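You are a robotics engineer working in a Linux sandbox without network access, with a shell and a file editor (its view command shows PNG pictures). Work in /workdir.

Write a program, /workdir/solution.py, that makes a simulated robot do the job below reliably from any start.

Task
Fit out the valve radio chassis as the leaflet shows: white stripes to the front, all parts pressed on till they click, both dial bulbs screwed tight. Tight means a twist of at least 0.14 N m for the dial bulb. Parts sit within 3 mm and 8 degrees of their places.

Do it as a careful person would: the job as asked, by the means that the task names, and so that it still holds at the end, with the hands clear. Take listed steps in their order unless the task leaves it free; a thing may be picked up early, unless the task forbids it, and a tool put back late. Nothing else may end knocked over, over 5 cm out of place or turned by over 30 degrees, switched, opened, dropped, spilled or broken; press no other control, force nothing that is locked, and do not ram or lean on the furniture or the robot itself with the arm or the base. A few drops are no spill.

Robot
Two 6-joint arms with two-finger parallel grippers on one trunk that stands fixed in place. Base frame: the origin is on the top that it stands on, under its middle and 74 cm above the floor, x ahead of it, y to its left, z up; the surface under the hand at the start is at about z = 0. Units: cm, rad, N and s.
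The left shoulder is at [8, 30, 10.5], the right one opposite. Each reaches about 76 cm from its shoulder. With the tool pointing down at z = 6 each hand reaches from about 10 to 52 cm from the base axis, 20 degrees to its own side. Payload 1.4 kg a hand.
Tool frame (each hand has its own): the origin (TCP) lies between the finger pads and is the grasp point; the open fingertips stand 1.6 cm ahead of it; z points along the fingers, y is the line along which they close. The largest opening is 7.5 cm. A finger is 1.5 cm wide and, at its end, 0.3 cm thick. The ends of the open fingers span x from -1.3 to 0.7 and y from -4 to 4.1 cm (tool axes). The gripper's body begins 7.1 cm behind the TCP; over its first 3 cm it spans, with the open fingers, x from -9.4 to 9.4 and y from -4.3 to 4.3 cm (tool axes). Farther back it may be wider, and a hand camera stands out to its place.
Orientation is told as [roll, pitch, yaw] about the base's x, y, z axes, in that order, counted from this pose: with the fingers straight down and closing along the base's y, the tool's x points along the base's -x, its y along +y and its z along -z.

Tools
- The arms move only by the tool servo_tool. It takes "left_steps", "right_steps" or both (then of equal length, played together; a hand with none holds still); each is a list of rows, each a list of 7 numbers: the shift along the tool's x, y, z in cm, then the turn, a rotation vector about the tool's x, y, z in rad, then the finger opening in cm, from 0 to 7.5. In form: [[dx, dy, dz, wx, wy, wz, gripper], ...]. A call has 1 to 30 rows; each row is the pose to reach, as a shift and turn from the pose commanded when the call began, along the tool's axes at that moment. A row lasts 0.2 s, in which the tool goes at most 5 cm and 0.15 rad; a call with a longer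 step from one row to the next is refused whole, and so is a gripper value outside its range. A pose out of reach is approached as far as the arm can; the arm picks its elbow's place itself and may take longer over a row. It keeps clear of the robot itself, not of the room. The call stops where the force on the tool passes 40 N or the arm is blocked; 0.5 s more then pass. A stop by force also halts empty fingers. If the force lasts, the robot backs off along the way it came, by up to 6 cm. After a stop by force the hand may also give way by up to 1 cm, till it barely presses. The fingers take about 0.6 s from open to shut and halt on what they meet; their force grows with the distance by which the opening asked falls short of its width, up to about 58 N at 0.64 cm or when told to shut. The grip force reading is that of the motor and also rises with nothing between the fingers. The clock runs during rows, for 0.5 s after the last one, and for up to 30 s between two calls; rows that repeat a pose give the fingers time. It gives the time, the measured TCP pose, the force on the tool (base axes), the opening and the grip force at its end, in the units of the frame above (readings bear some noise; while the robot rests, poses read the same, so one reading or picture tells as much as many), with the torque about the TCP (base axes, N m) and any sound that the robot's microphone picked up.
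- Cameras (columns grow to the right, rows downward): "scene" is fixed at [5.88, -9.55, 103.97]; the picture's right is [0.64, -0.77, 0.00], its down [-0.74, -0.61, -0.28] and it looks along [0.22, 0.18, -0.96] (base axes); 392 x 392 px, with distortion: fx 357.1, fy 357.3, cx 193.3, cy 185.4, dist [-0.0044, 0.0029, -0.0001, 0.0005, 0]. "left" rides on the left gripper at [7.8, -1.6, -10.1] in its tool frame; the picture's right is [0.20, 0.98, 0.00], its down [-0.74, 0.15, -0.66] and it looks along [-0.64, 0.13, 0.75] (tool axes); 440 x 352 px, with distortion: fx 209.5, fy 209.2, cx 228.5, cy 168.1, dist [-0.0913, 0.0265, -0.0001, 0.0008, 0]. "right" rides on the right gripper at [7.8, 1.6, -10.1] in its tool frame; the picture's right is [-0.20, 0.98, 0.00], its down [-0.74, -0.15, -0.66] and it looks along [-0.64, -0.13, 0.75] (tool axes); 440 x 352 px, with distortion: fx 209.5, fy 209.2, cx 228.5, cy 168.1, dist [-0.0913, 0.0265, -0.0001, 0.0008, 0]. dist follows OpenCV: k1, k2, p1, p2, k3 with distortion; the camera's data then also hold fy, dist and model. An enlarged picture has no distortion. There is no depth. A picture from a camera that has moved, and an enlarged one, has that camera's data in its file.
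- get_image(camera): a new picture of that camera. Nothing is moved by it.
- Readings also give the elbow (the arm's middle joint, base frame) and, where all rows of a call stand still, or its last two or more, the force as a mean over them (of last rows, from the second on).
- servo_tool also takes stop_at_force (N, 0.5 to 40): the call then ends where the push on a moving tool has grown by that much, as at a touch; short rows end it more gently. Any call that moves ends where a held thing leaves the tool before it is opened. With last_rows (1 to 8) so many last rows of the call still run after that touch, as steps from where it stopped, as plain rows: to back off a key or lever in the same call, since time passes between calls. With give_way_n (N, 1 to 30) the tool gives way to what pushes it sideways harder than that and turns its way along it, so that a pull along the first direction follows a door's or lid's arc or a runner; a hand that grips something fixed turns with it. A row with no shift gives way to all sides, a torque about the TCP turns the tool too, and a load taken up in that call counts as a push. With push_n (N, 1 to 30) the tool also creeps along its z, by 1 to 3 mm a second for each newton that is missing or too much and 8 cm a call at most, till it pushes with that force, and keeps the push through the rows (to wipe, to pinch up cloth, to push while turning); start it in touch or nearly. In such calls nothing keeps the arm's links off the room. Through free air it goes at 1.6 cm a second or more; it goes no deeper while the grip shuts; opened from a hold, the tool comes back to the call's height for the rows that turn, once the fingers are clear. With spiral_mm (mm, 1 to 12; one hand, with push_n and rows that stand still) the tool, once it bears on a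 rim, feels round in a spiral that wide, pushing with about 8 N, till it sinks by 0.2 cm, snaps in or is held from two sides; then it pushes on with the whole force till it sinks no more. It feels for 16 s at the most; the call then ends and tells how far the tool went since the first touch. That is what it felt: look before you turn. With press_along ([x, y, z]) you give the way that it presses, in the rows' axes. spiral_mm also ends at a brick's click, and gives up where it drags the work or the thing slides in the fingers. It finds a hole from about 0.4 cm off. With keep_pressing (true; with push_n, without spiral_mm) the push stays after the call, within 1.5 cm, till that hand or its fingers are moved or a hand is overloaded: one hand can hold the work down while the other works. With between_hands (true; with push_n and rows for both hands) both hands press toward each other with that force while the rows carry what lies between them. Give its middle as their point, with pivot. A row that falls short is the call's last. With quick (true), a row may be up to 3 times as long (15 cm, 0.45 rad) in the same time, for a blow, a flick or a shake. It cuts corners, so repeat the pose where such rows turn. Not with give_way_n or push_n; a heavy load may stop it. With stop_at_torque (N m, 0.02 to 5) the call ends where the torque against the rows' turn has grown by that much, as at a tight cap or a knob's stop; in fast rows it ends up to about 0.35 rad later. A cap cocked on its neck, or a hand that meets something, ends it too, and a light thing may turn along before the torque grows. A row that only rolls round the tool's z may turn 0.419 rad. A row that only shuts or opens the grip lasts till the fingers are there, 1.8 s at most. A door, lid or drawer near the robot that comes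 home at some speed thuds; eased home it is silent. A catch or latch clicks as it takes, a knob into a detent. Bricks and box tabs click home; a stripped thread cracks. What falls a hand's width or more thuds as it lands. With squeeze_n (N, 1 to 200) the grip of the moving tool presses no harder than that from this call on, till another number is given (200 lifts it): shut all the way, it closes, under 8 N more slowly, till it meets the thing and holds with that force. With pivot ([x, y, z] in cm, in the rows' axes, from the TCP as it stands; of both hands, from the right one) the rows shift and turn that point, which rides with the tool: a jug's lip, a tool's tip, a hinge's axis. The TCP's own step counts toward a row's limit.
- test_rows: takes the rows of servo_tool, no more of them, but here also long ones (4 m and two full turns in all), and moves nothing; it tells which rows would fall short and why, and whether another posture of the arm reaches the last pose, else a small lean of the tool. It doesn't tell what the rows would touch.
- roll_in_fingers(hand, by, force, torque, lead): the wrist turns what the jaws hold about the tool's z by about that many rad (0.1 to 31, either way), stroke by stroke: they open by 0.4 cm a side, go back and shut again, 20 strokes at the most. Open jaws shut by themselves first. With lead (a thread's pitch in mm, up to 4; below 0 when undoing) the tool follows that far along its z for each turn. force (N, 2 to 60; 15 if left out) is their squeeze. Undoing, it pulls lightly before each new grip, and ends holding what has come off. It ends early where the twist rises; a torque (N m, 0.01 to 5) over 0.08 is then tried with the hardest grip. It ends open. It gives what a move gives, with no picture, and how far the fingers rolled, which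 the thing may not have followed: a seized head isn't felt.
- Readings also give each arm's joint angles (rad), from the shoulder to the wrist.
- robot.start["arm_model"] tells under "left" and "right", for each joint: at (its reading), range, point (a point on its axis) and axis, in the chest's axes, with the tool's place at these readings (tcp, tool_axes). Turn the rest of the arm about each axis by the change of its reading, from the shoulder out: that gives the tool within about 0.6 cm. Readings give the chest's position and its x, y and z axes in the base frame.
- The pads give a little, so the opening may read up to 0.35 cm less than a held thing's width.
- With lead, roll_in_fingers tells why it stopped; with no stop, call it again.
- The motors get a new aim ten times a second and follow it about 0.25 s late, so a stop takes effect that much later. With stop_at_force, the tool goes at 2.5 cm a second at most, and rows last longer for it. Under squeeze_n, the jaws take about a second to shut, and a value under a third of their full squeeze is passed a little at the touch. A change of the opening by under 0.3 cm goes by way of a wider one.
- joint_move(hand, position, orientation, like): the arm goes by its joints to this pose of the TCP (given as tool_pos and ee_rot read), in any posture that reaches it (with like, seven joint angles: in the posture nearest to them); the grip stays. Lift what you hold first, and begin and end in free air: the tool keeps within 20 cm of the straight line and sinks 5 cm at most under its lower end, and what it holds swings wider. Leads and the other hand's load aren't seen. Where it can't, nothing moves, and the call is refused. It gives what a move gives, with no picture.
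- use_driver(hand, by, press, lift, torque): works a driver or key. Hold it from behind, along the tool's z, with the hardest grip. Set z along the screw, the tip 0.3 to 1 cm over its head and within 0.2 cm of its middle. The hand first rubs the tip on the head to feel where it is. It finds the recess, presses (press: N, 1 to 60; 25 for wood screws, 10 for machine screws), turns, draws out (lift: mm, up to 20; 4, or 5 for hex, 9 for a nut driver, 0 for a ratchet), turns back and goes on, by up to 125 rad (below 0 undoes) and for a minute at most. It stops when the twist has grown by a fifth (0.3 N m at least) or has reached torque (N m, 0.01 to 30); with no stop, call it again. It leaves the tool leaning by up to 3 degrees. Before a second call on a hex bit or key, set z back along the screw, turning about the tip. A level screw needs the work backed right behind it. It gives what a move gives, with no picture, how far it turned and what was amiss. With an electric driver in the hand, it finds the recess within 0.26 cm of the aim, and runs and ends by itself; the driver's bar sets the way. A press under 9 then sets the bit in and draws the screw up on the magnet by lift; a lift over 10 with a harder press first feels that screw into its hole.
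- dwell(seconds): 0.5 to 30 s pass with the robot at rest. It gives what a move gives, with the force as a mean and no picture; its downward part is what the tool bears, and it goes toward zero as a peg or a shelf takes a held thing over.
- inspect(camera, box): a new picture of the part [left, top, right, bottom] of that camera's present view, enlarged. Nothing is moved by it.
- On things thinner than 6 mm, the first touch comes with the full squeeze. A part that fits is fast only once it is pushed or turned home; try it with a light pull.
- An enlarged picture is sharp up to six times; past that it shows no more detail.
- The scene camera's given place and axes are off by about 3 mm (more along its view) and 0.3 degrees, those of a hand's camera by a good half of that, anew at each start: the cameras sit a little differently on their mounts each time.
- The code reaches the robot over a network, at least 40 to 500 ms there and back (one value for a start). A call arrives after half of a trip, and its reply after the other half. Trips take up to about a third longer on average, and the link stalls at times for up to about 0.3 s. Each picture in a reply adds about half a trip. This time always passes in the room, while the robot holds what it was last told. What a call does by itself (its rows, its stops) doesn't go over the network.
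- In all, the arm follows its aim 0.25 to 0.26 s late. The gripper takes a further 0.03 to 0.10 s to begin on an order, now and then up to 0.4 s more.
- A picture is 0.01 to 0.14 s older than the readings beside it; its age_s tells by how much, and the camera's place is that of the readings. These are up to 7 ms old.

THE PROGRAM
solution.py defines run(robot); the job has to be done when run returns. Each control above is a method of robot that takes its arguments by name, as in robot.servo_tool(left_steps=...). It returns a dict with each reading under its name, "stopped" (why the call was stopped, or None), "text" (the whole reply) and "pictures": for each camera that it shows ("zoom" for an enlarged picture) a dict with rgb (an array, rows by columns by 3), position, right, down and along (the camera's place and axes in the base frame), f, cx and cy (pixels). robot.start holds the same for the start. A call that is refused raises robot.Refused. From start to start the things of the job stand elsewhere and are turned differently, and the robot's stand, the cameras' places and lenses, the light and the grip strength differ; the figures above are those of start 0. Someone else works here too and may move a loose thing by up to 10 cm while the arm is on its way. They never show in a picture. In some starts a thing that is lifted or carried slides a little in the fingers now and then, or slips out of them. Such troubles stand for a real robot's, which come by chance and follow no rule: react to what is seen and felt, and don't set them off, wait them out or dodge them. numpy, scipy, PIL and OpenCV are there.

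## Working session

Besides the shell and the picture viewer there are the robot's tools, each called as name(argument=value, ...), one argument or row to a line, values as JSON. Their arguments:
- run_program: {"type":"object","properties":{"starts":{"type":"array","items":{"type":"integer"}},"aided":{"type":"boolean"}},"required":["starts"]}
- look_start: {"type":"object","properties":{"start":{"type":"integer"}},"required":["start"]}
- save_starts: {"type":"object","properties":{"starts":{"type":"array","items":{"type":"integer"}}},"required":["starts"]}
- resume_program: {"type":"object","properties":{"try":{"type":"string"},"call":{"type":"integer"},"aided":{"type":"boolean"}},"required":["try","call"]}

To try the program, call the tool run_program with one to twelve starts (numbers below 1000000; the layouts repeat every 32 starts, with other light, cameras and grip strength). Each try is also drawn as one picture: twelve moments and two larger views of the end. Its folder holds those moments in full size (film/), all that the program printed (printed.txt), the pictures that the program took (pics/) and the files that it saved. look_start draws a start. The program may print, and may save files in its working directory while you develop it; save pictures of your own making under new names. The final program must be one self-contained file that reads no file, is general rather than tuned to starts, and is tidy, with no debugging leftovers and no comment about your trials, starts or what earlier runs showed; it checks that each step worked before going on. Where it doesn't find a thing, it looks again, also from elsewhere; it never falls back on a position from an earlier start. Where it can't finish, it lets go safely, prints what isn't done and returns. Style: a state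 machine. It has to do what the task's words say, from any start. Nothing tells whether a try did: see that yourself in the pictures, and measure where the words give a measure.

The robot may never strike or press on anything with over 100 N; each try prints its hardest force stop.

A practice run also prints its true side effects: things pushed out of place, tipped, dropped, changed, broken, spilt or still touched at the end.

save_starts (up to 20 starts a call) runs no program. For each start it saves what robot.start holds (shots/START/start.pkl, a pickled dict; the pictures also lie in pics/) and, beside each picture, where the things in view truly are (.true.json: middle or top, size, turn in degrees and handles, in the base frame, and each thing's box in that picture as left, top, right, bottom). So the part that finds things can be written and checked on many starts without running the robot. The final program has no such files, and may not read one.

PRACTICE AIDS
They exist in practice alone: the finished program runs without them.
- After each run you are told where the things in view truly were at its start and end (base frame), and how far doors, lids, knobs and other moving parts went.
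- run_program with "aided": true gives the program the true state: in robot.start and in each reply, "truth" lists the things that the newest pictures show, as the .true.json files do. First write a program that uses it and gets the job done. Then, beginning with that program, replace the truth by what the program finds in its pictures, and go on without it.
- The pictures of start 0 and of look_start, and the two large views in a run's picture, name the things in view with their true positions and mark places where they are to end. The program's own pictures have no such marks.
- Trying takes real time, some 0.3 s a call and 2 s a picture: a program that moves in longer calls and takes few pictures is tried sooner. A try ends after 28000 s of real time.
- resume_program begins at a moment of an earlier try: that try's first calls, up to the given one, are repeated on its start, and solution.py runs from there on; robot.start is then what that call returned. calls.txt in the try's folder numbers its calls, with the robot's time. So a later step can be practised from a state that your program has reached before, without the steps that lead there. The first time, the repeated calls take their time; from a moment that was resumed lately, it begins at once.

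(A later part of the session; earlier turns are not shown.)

View /workdir/tmp/sheet2.png

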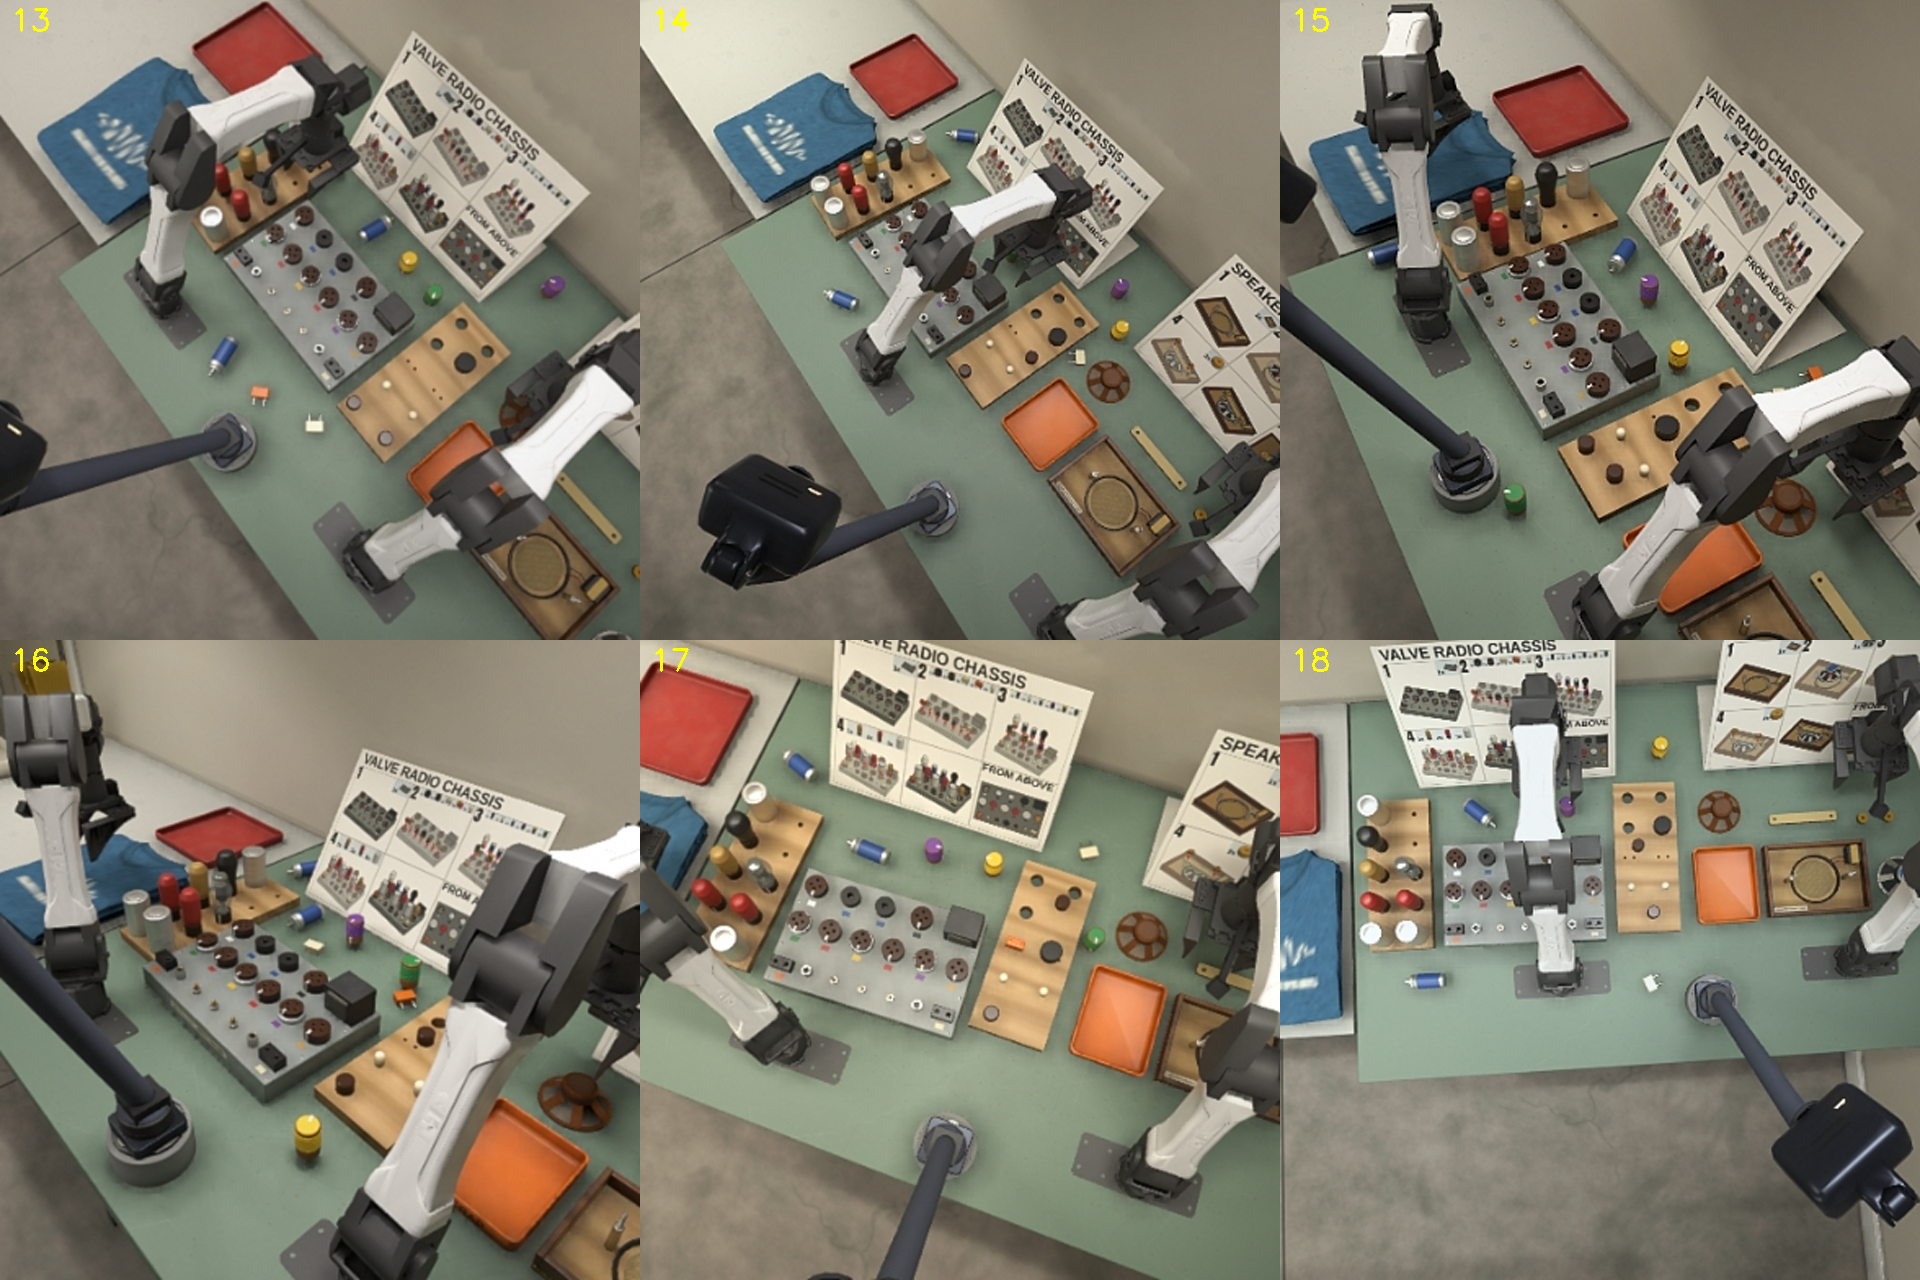

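View /workdir/tmp/sheet3.png

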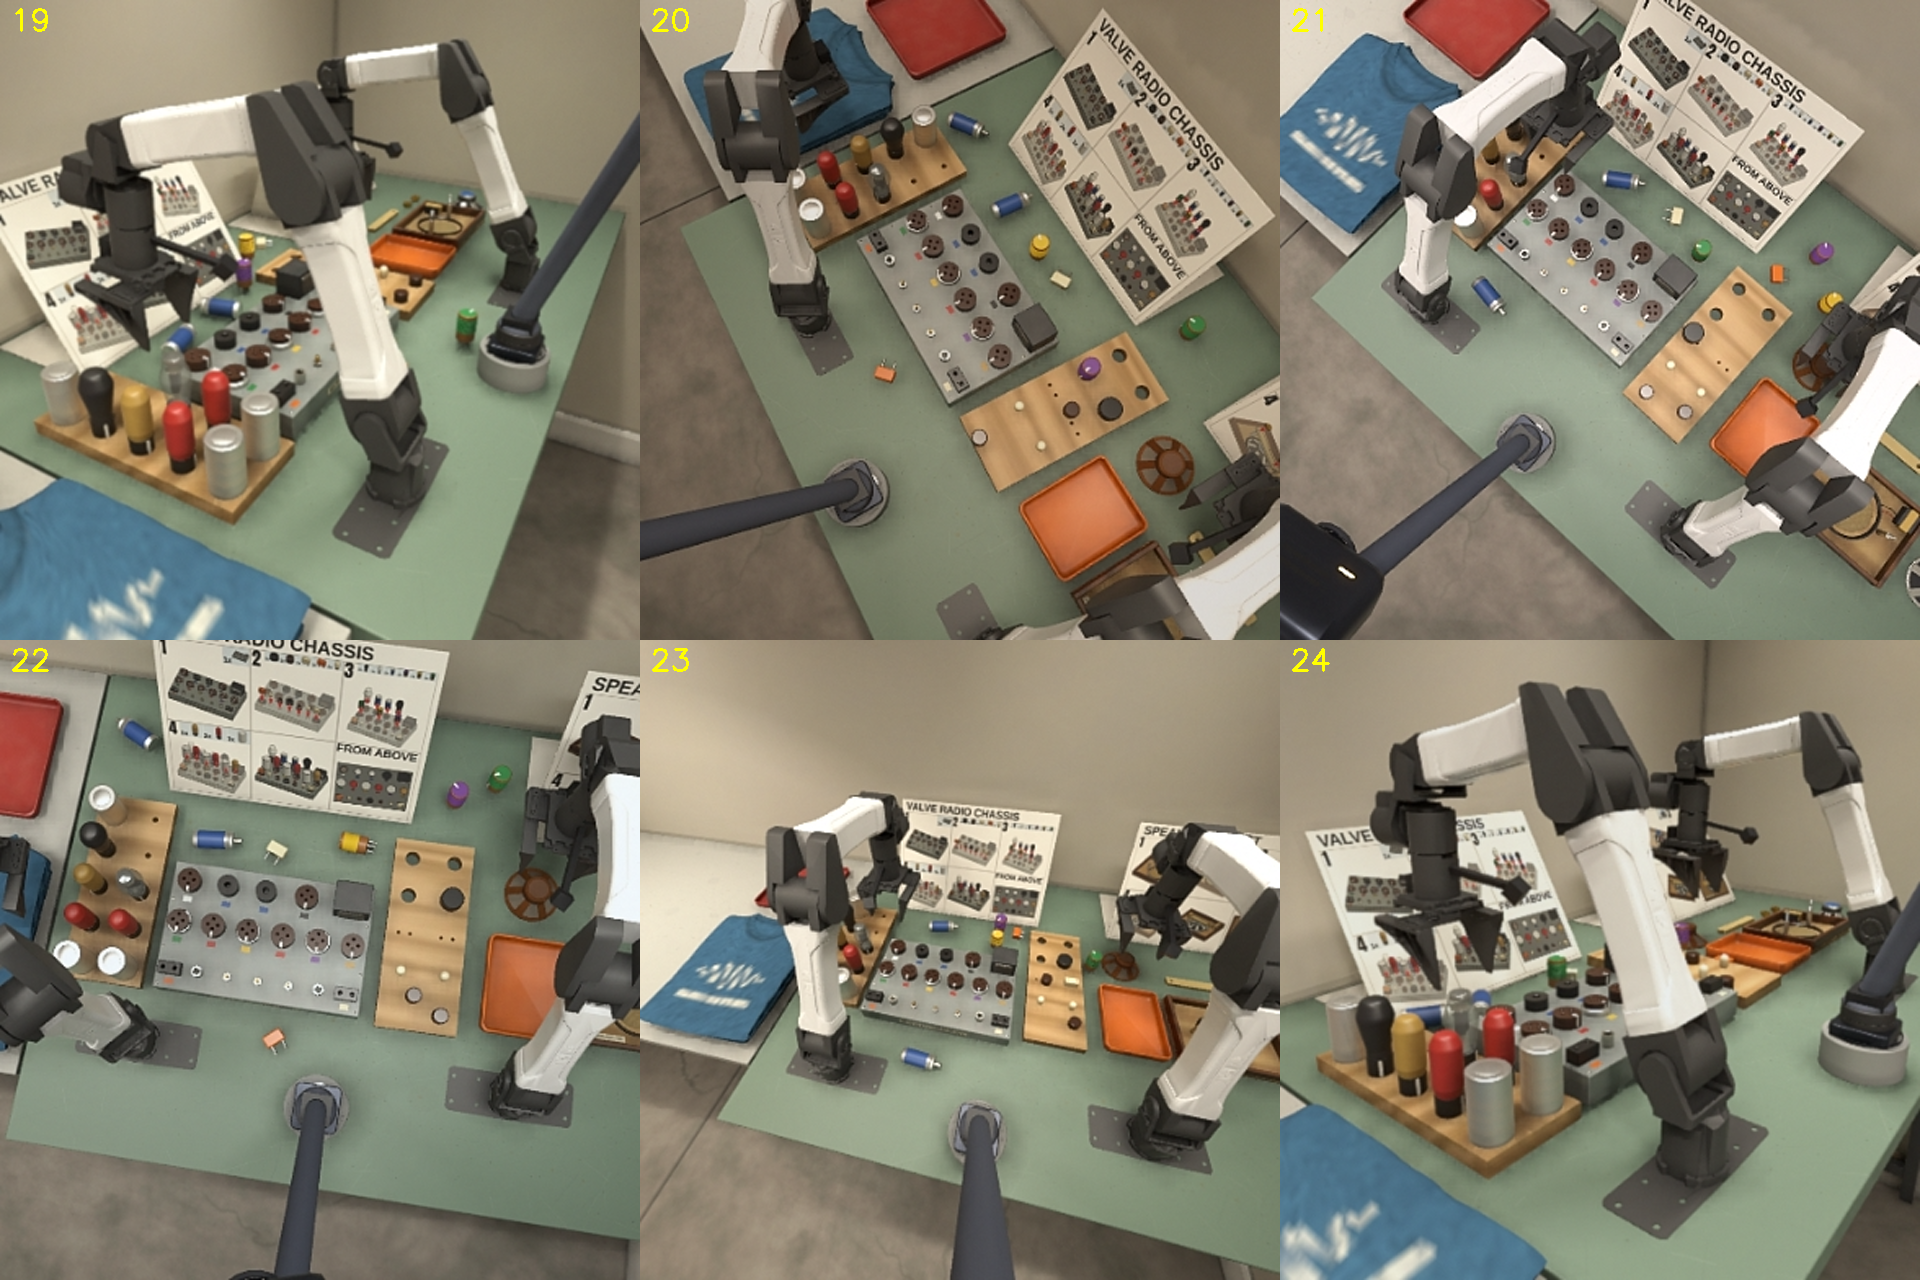

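View /workdir/tmp/sheet4.png

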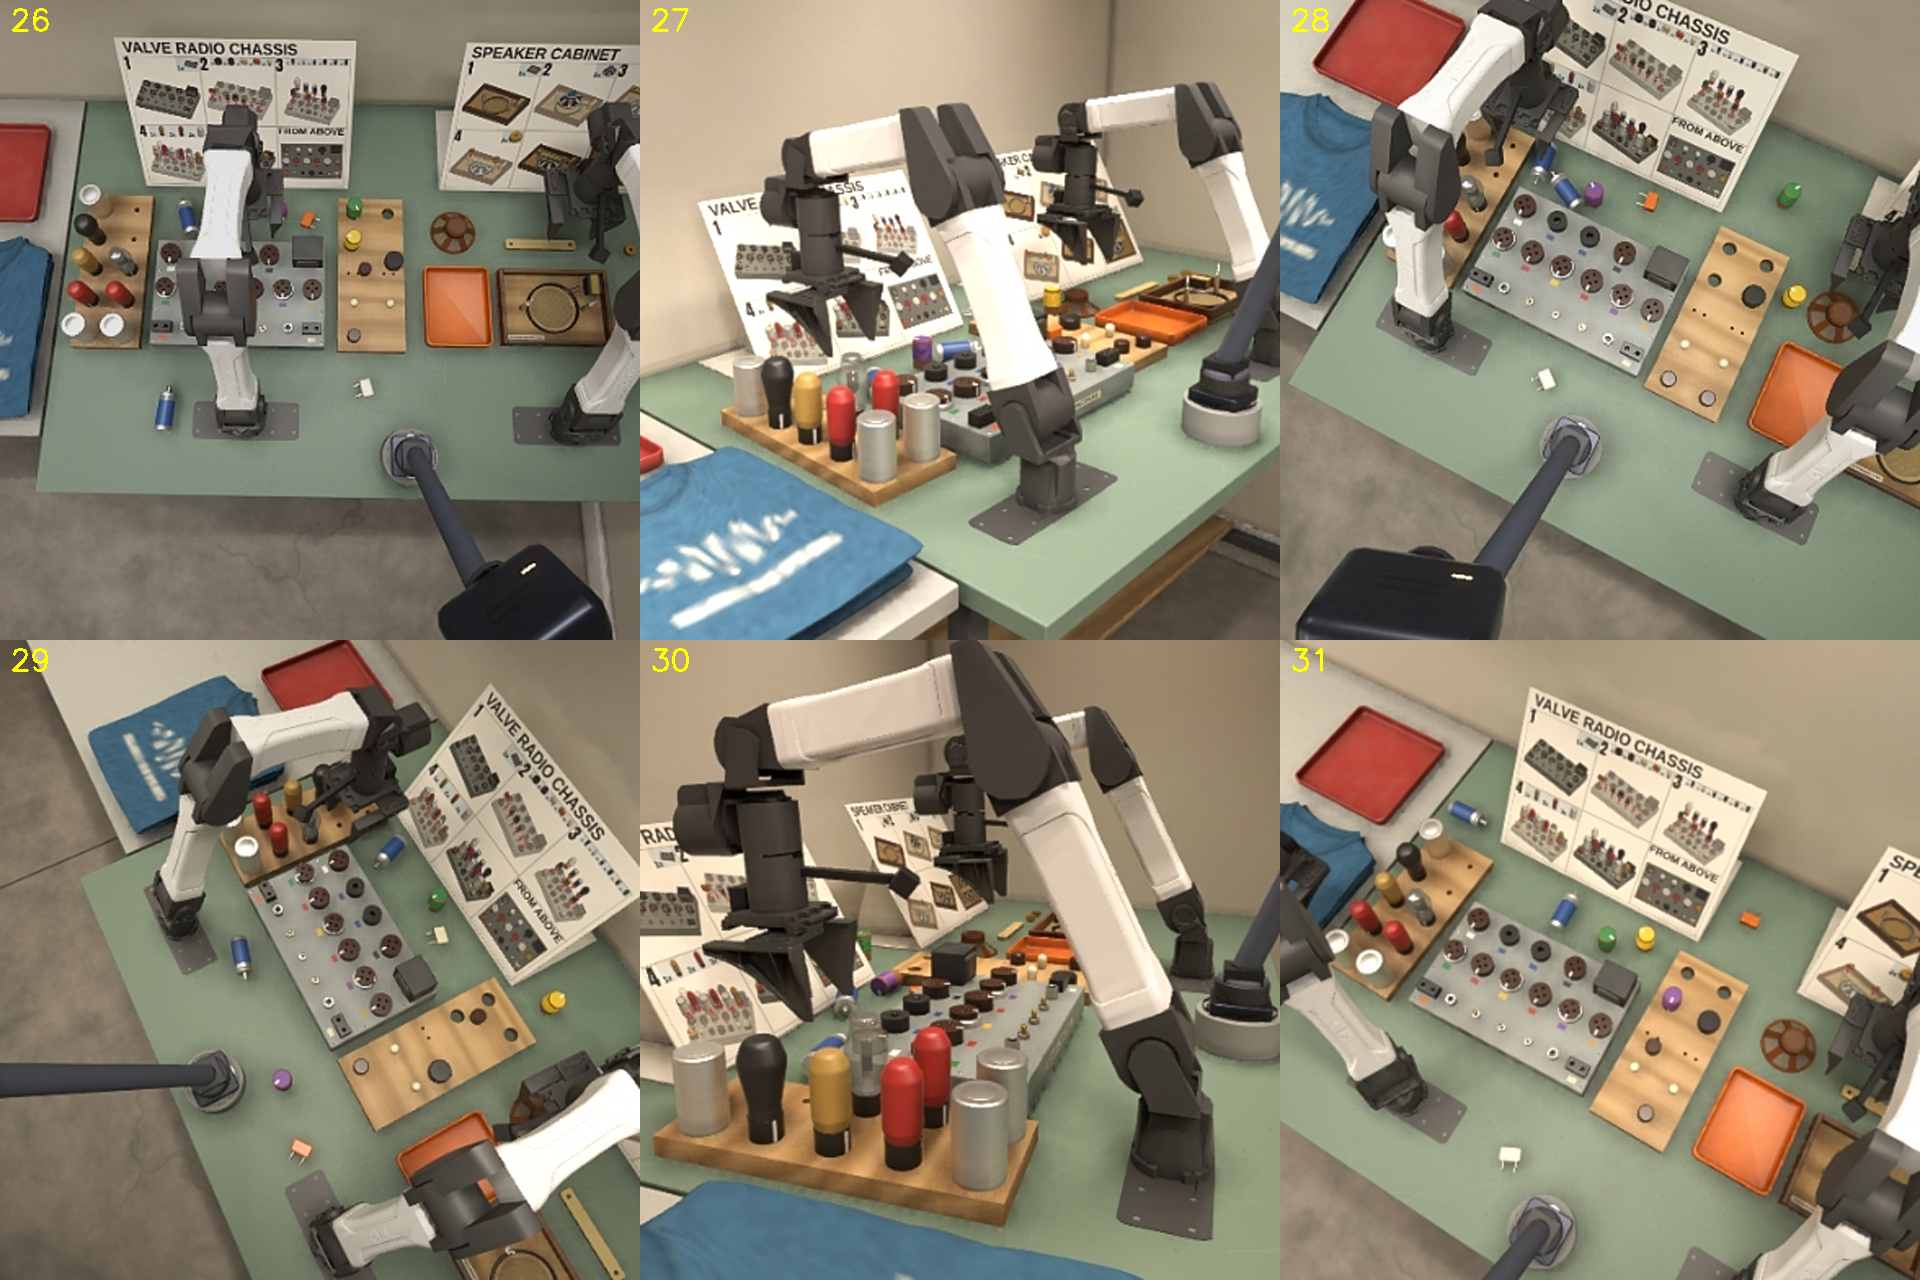

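```bash
cd /workdir; cat > solution.py <<'EOF'
import json, pickle, os, time
def run(robot):
    print([m for m in dir(robot) if not m.startswith('_')])
    print(json.dumps(robot.start.get('truth'))[:6000])
    t=time.time()
    for box in ([65,25,160,80],[150,10,245,80],[80,70,170,135],[160,55,250,120],[115,140,190,250],[185,135,260,240],[235,100,330,230],[50,135,135,275]):
        r=robot.inspect(camera='scene',box=box)
        print(r['text']); print({k:(v if k!='rgb' else v.shape) for k,v in r['pictures']['zoom'].items()})
        print(time.time()-t)
    print(r.keys())
    print(json.dumps(r.get('truth')))
EOF
```

```text
(no output)
```

run_program(
  starts=[5],
  aided=true,
)

```text
start 5: the program ran to its end; ended at 2 s after 8 calls; force stops 0; side effects: none; picture: runs/003_start5/film.png
truly, at the start (base frame, cm): valve radio chassis middle [30.0, 12.0, 4.4], turned -90.0 degrees; red valve middle [27.0, 40.7, 5.8], turned -71.0 degrees; red valve middle [26.9, 33.7, 5.8], turned -116.0 degrees; gold valve middle [33.4, 40.7, 5.8], turned -106.0 degrees; clear glass valve middle [33.3, 33.7, 6.2], turned -61.0 degrees; black valve middle [39.8, 40.6, 6.0], turned -121.0 degrees; green coil middle [45.1, -3.3, 3.1], turned 108.0 degrees; yellow coil middle [61.1, -17.1, 3.1], turned 55.0 degrees; purple coil middle [47.4, 5.5, 3.1], turned 80.0 degrees; screening can middle [46.2, 40.5, 5.6], turned -91.0 degrees; screening can middle [20.6, 40.8, 5.6], turned -91.0 degrees; screening can middle [20.5, 33.8, 5.6], turned -91.0 degrees; blue capacitor middle [55.0, 37.6, 1.5], turned -141.0 degrees; blue capacitor middle [46.8, 13.8, 1.5], turned -123.0 degrees; dial bulb middle [26.4, -11.6, 2.7], turned -85.0 degrees;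 dial bulb middle [27.0, -18.6, 2.7], turned -85.0 degrees
truly, at the end (base frame, cm): valve radio chassis middle [30.0, 12.0, 4.4], turned -90.0 degrees; red valve middle [27.0, 40.7, 5.8], turned -71.0 degrees; red valve middle [26.9, 33.7, 5.8], turned -116.0 degrees; gold valve middle [33.4, 40.7, 5.8], turned -106.0 degrees; clear glass valve middle [33.3, 33.7, 6.2], turned -61.0 degrees; black valve middle [39.8, 40.6, 6.0], turned -121.0 degrees; green coil middle [45.1, -3.3, 3.1], turned 108.0 degrees; yellow coil middle [61.1, -17.1, 3.1], turned 55.0 degrees; purple coil middle [47.4, 5.5, 3.1], turned 80.0 degrees; screening can middle [46.2, 40.5, 5.6], turned -91.0 degrees; screening can middle [20.6, 40.8, 5.6], turned -91.0 degrees; screening can middle [20.5, 33.8, 5.6], turned -91.0 degrees; blue capacitor middle [55.0, 37.6, 1.5], turned -141.0 degrees; blue capacitor middle [46.8, 13.8, 1.5], turned -123.0 degrees; dial bulb middle [26.4, -11.6, 2.7], turned -85.0 degrees; dial bulb middle [27.0, -18.6, 2.7], turned -85.0 degrees
its own
{'position': array([  9.25,  14.26, 112.38]), 'right': array([-0.2167, -0.9762,  0.    ]), 'down': array([-0.9537,  0.2117, -0.2135]), 'along': array([ 0.2084, -0.0463, -0.9769]), 'f': 1186.6, 'cx': 478.3, 'cy': 141.0, 'age_s': 0.076, 'rgb': (392, 392, 3)}
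7.294842958450317
dict_keys(['stopped', 'text', '2.80 times; it has an f, cx and cy of its own', 'truth', 'pictures'])
[{"name": "valve radio chassis", "centre": [30.0, 12.0, 4.4], "size": [33.0, 21.0, 8.8], "yaw": -90.0, "tilt": 0, "foot_top_z": [0.0, 8.8]}, {"name": "red valve", "centre": [27.0, 40.7, 5.8], "size": [3.4, 3.4, 10.5], "yaw": -71.0, "tilt": 0, "foot_top_z": [0.5, 11.0]}, {"name": "red valve", "centre": [26.9, 33.7, 5.8], "size": [3.4, 3.4, 10.5], "yaw": -116.0, "tilt": 0, "foot_top_z": [0.5, 11.0]}, {"name": "gold valve", "centre": [33.4, 40.7, 5.8], "size": [3.4, 3.4, 10.5], "yaw": -106.0, "tilt": 0, "foot_top_z": [0.5, 11.0]}, {"name": "clear glass valve", "centre": [33.3, 33.7, 6.2], "size": [4.1, 4.1, 11.4], "yaw": -61.0, "tilt": 0, "foot_top_z": [0.5, 11.9]}, {"name": "black valve", "centre": [39.8, 40.6, 6.0], "size": [4.2, 4.2, 10.9], "yaw": -121.0, "tilt": 0, "foot_top_z": [0.5, 11.4]}, {"name": "green coil", "centre": [45.1, -3.3, 3.1], "size": [3.1, 3.1, 6.1], "yaw": 108.0, "tilt": 0, "foot_top_z": [0.0, 6.1]}, {"name": "yellow coil", "centre": [61.1, -17.1, 3.1], "size": [3.1, 3.1, 6.1], "yaw": 55.0, "tilt": 0, "foot_top_z": [0.0, 6.1]}, {"name": "purple coil", "centre": [47.4, 5.5, 3.1], "size": [3.1, 3.1, 6.1], "yaw": 80.0, "tilt": 0, "foot_top_z": [0.0, 6.1]}, {"name": "screening can", "centre": [46.2, 40.5, 5.6], "size": [4.4, 4.4, 7.2], "yaw": -91.0, "tilt": 0, "foot_top_z": [2.0, 9.2]}, {"name": "screening can", "centre": [20.6, 40.8, 5.6], "size": [4.4, 4.4, 7.2], "yaw": -91.0, "tilt": 0, "foot_top_z": [2.0, 9.2]}, {"name": "screening can", "centre": [20.5, 33.8, 5.6], "size": [4.4, 4.4, 7.2], "yaw": -91.0, "tilt": 0, "foot_top_z": [2.0, 9.2]}, {"name": "blue capacitor", "centre": [55.0, 37.6, 1.5], "size": [3.0, 3.0, 8.3], "yaw": -141.0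, "tilt": 90, "foot_top_z": [0.0, 3.0]}, {"name": "blue capacitor", "centre": [46.8, 13.8, 1.5], "size": [3.0, 3.0, 8.3], "yaw": -123.0, "tilt": 90, "foot_top_z": [0.0, 3.0]}, {"name": "dial bulb", "centre": [26.4, -11.6, 2.7], "size": [1.5, 1.5, 3.2], "yaw": -85.0, "tilt": 0, "foot_top_z": [1.1, 4.3]}, {"name": "dial bulb", "centre": [27.0, -18.6, 2.7], "size": [1.5, 1.5, 3.2], "yaw": -85.0, "tilt": 0, "foot_top_z": [1.1, 4.3]}]
```

```bash
cd /workdir; ls -R runs/003_start5; cat runs/003_start5/calls.txt; head -c 1500 runs/003_start5/printed.txt; cat > mont.py <<'EOF'
import sys,cv2,numpy as np
def mont(files,out,cols=4,scale=1.0,label=True):
    ims=[cv2.imread(f) if isinstance(f,str) else f for f in files]
    ims=[cv2.resize(i,None,fx=scale,fy=scale,interpolation=cv2.INTER_CUBIC) if scale!=1 else i.copy() for i in ims]
    h=max(i.shape[0] for i in ims); w=max(i.shape[1] for i in ims)
    rows=(len(ims)+cols-1)//cols
    M=np.zeros((rows*h,min(cols,len(ims))*w,3),np.uint8)
    for k,i in enumerate(ims):
        if label and isinstance(files[k],str): cv2.putText(i,files[k].split('/')[-1][:-4],(3,14),0,0.45,(0,255,255),1)
        M[k//cols*h:k//cols*h+i.shape[0],k%cols*w:k%cols*w+i.shape[1]]=i
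    cv2.imwrite(out,M)
if __name__=='__main__':
    mont(sys.argv[3:],'tmp/m.png',int(sys.argv[1]),float(sys.argv[2]))
EOF
python3 mont.py 2 2 $(ls runs/003_start5/pics/*zoom*.png | head -4)
```

```text
runs/003_start5:
calls.txt
film
film.png
pics
printed.txt
solution.py

runs/003_start5/film:
00_0s.png
01_0s.png
02_0s.png
03_0s.png
04_0s.png
05_0s.png
06_2s.png
07_2s.png
08_2s.png
09_2s.png
10_2s.png
11_2s.png

runs/003_start5/pics:
000_left.json
000_left.png
000_right.json
000_right.png
000_scene.json
000_scene.png
001_zoom.json
001_zoom.png
002_zoom.json
002_zoom.png
003_zoom.json
003_zoom.png
004_zoom.json
004_zoom.png
005_zoom.json
005_zoom.png
006_zoom.json
006_zoom.png
007_zoom.json
007_zoom.png
008_zoom.json
008_zoom.png
1 0.1 s inspect
2 0.5 s inspect
3 0.7 s inspect
4 1.0 s inspect
5 1.3 s inspect
6 1.6 s inspect
7 1.9 s inspect
8 2.1 s inspect
['Refused', 'start']
[{"name": "valve radio chassis", "centre": [30.0, 12.0, 4.4], "size": [33.0, 21.0, 8.8], "yaw": -90.0, "tilt": 0, "foot_top_z": [0.0, 8.8]}, {"name": "red valve", "centre": [27.0, 40.7, 5.8], "size": [3.4, 3.4, 10.5], "yaw": -71.0, "tilt": 0, "foot_top_z": [0.5, 11.0]}, {"name": "red valve", "centre": [26.9, 33.7, 5.8], "size": [3.4, 3.4, 10.5], "yaw": -116.0, "tilt": 0, "foot_top_z": [0.5, 11.0]}, {"name": "gold valve", "centre": [33.4, 40.7, 5.8], "size": [3.4, 3.4, 10.5], "yaw": -106.0, "tilt": 0, "foot_top_z": [0.5, 11.0]}, {"name": "clear glass valve", "centre": [33.3, 33.7, 6.2], "size": [4.1, 4.1, 11.4], "yaw": -61.0, "tilt": 0, "foot_top_z": [0.5, 11.9]}, {"name": "black valve", "centre": [39.8, 40.6, 6.0], "size": [4.2, 4.2, 10.9], "yaw": -121.0, "tilt": 0, "foot_top_z": [0.5, 11.4]}, {"name": "green coil", "centre": [45.1, -3.3, 3.1], "size": [3.1, 3.1, 6.1], "yaw": 108.0, "tilt": 0, "foot_top_z":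 [0.0, 6.1]}, {"name": "yellow coil", "centre": [61.1, -17.1, 3.1], "size": [3.1, 3.1, 6.1], "yaw": 55.0, "tilt": 0, "foot_top_z": [0.0, 6.1]}, {"name": "purple coil", "centre": [47.4, 5.5, 3.1], "size": [3.1, 3.1, 6.1], "yaw": 80.0, "tilt": 0, "foot_top_z": [0.0, 6.1]}, {"name": "screening can", "centre": [46.2, 40.5, 5.6], "size": [4.4, 4.4, 7.2], "yaw": -91.0, "tilt": 0, "foot_top_z": [2.0, 9.2]}, {"name": "screening can", "centre": [20.6, 40.8, 5.6], "size": [4.4, 4.4, 7.2], "yaw": -91.0, "tilt": 0, "foot_top_z": [2.0, 9.2]}, {"name": "screening can
```

View /workdir/tmp/m.png

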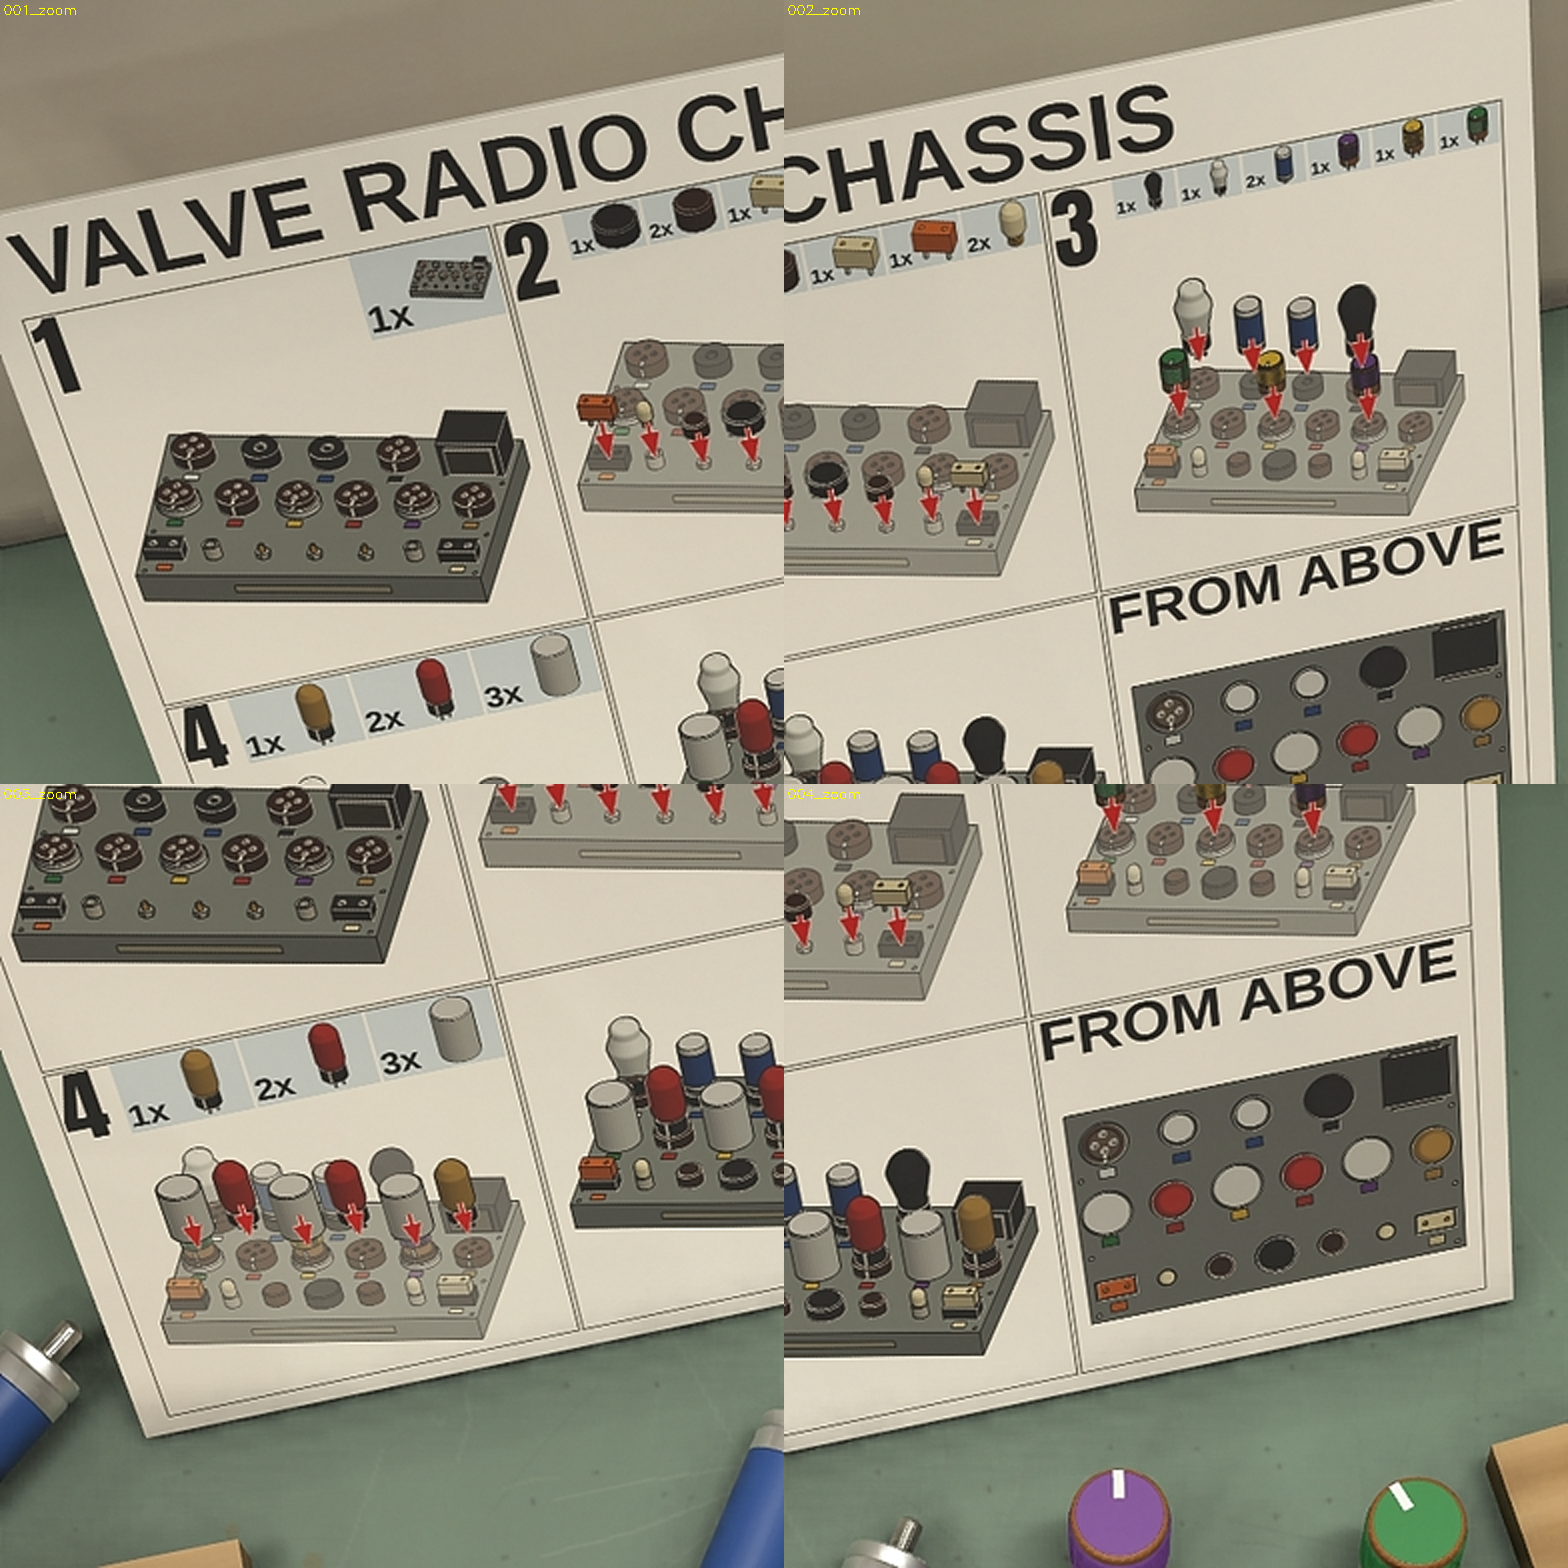

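```bash
cd /workdir; python3 mont.py 2 2 $(ls runs/003_start5/pics/*zoom*.png | tail -4)
```

```text
(no output)
```

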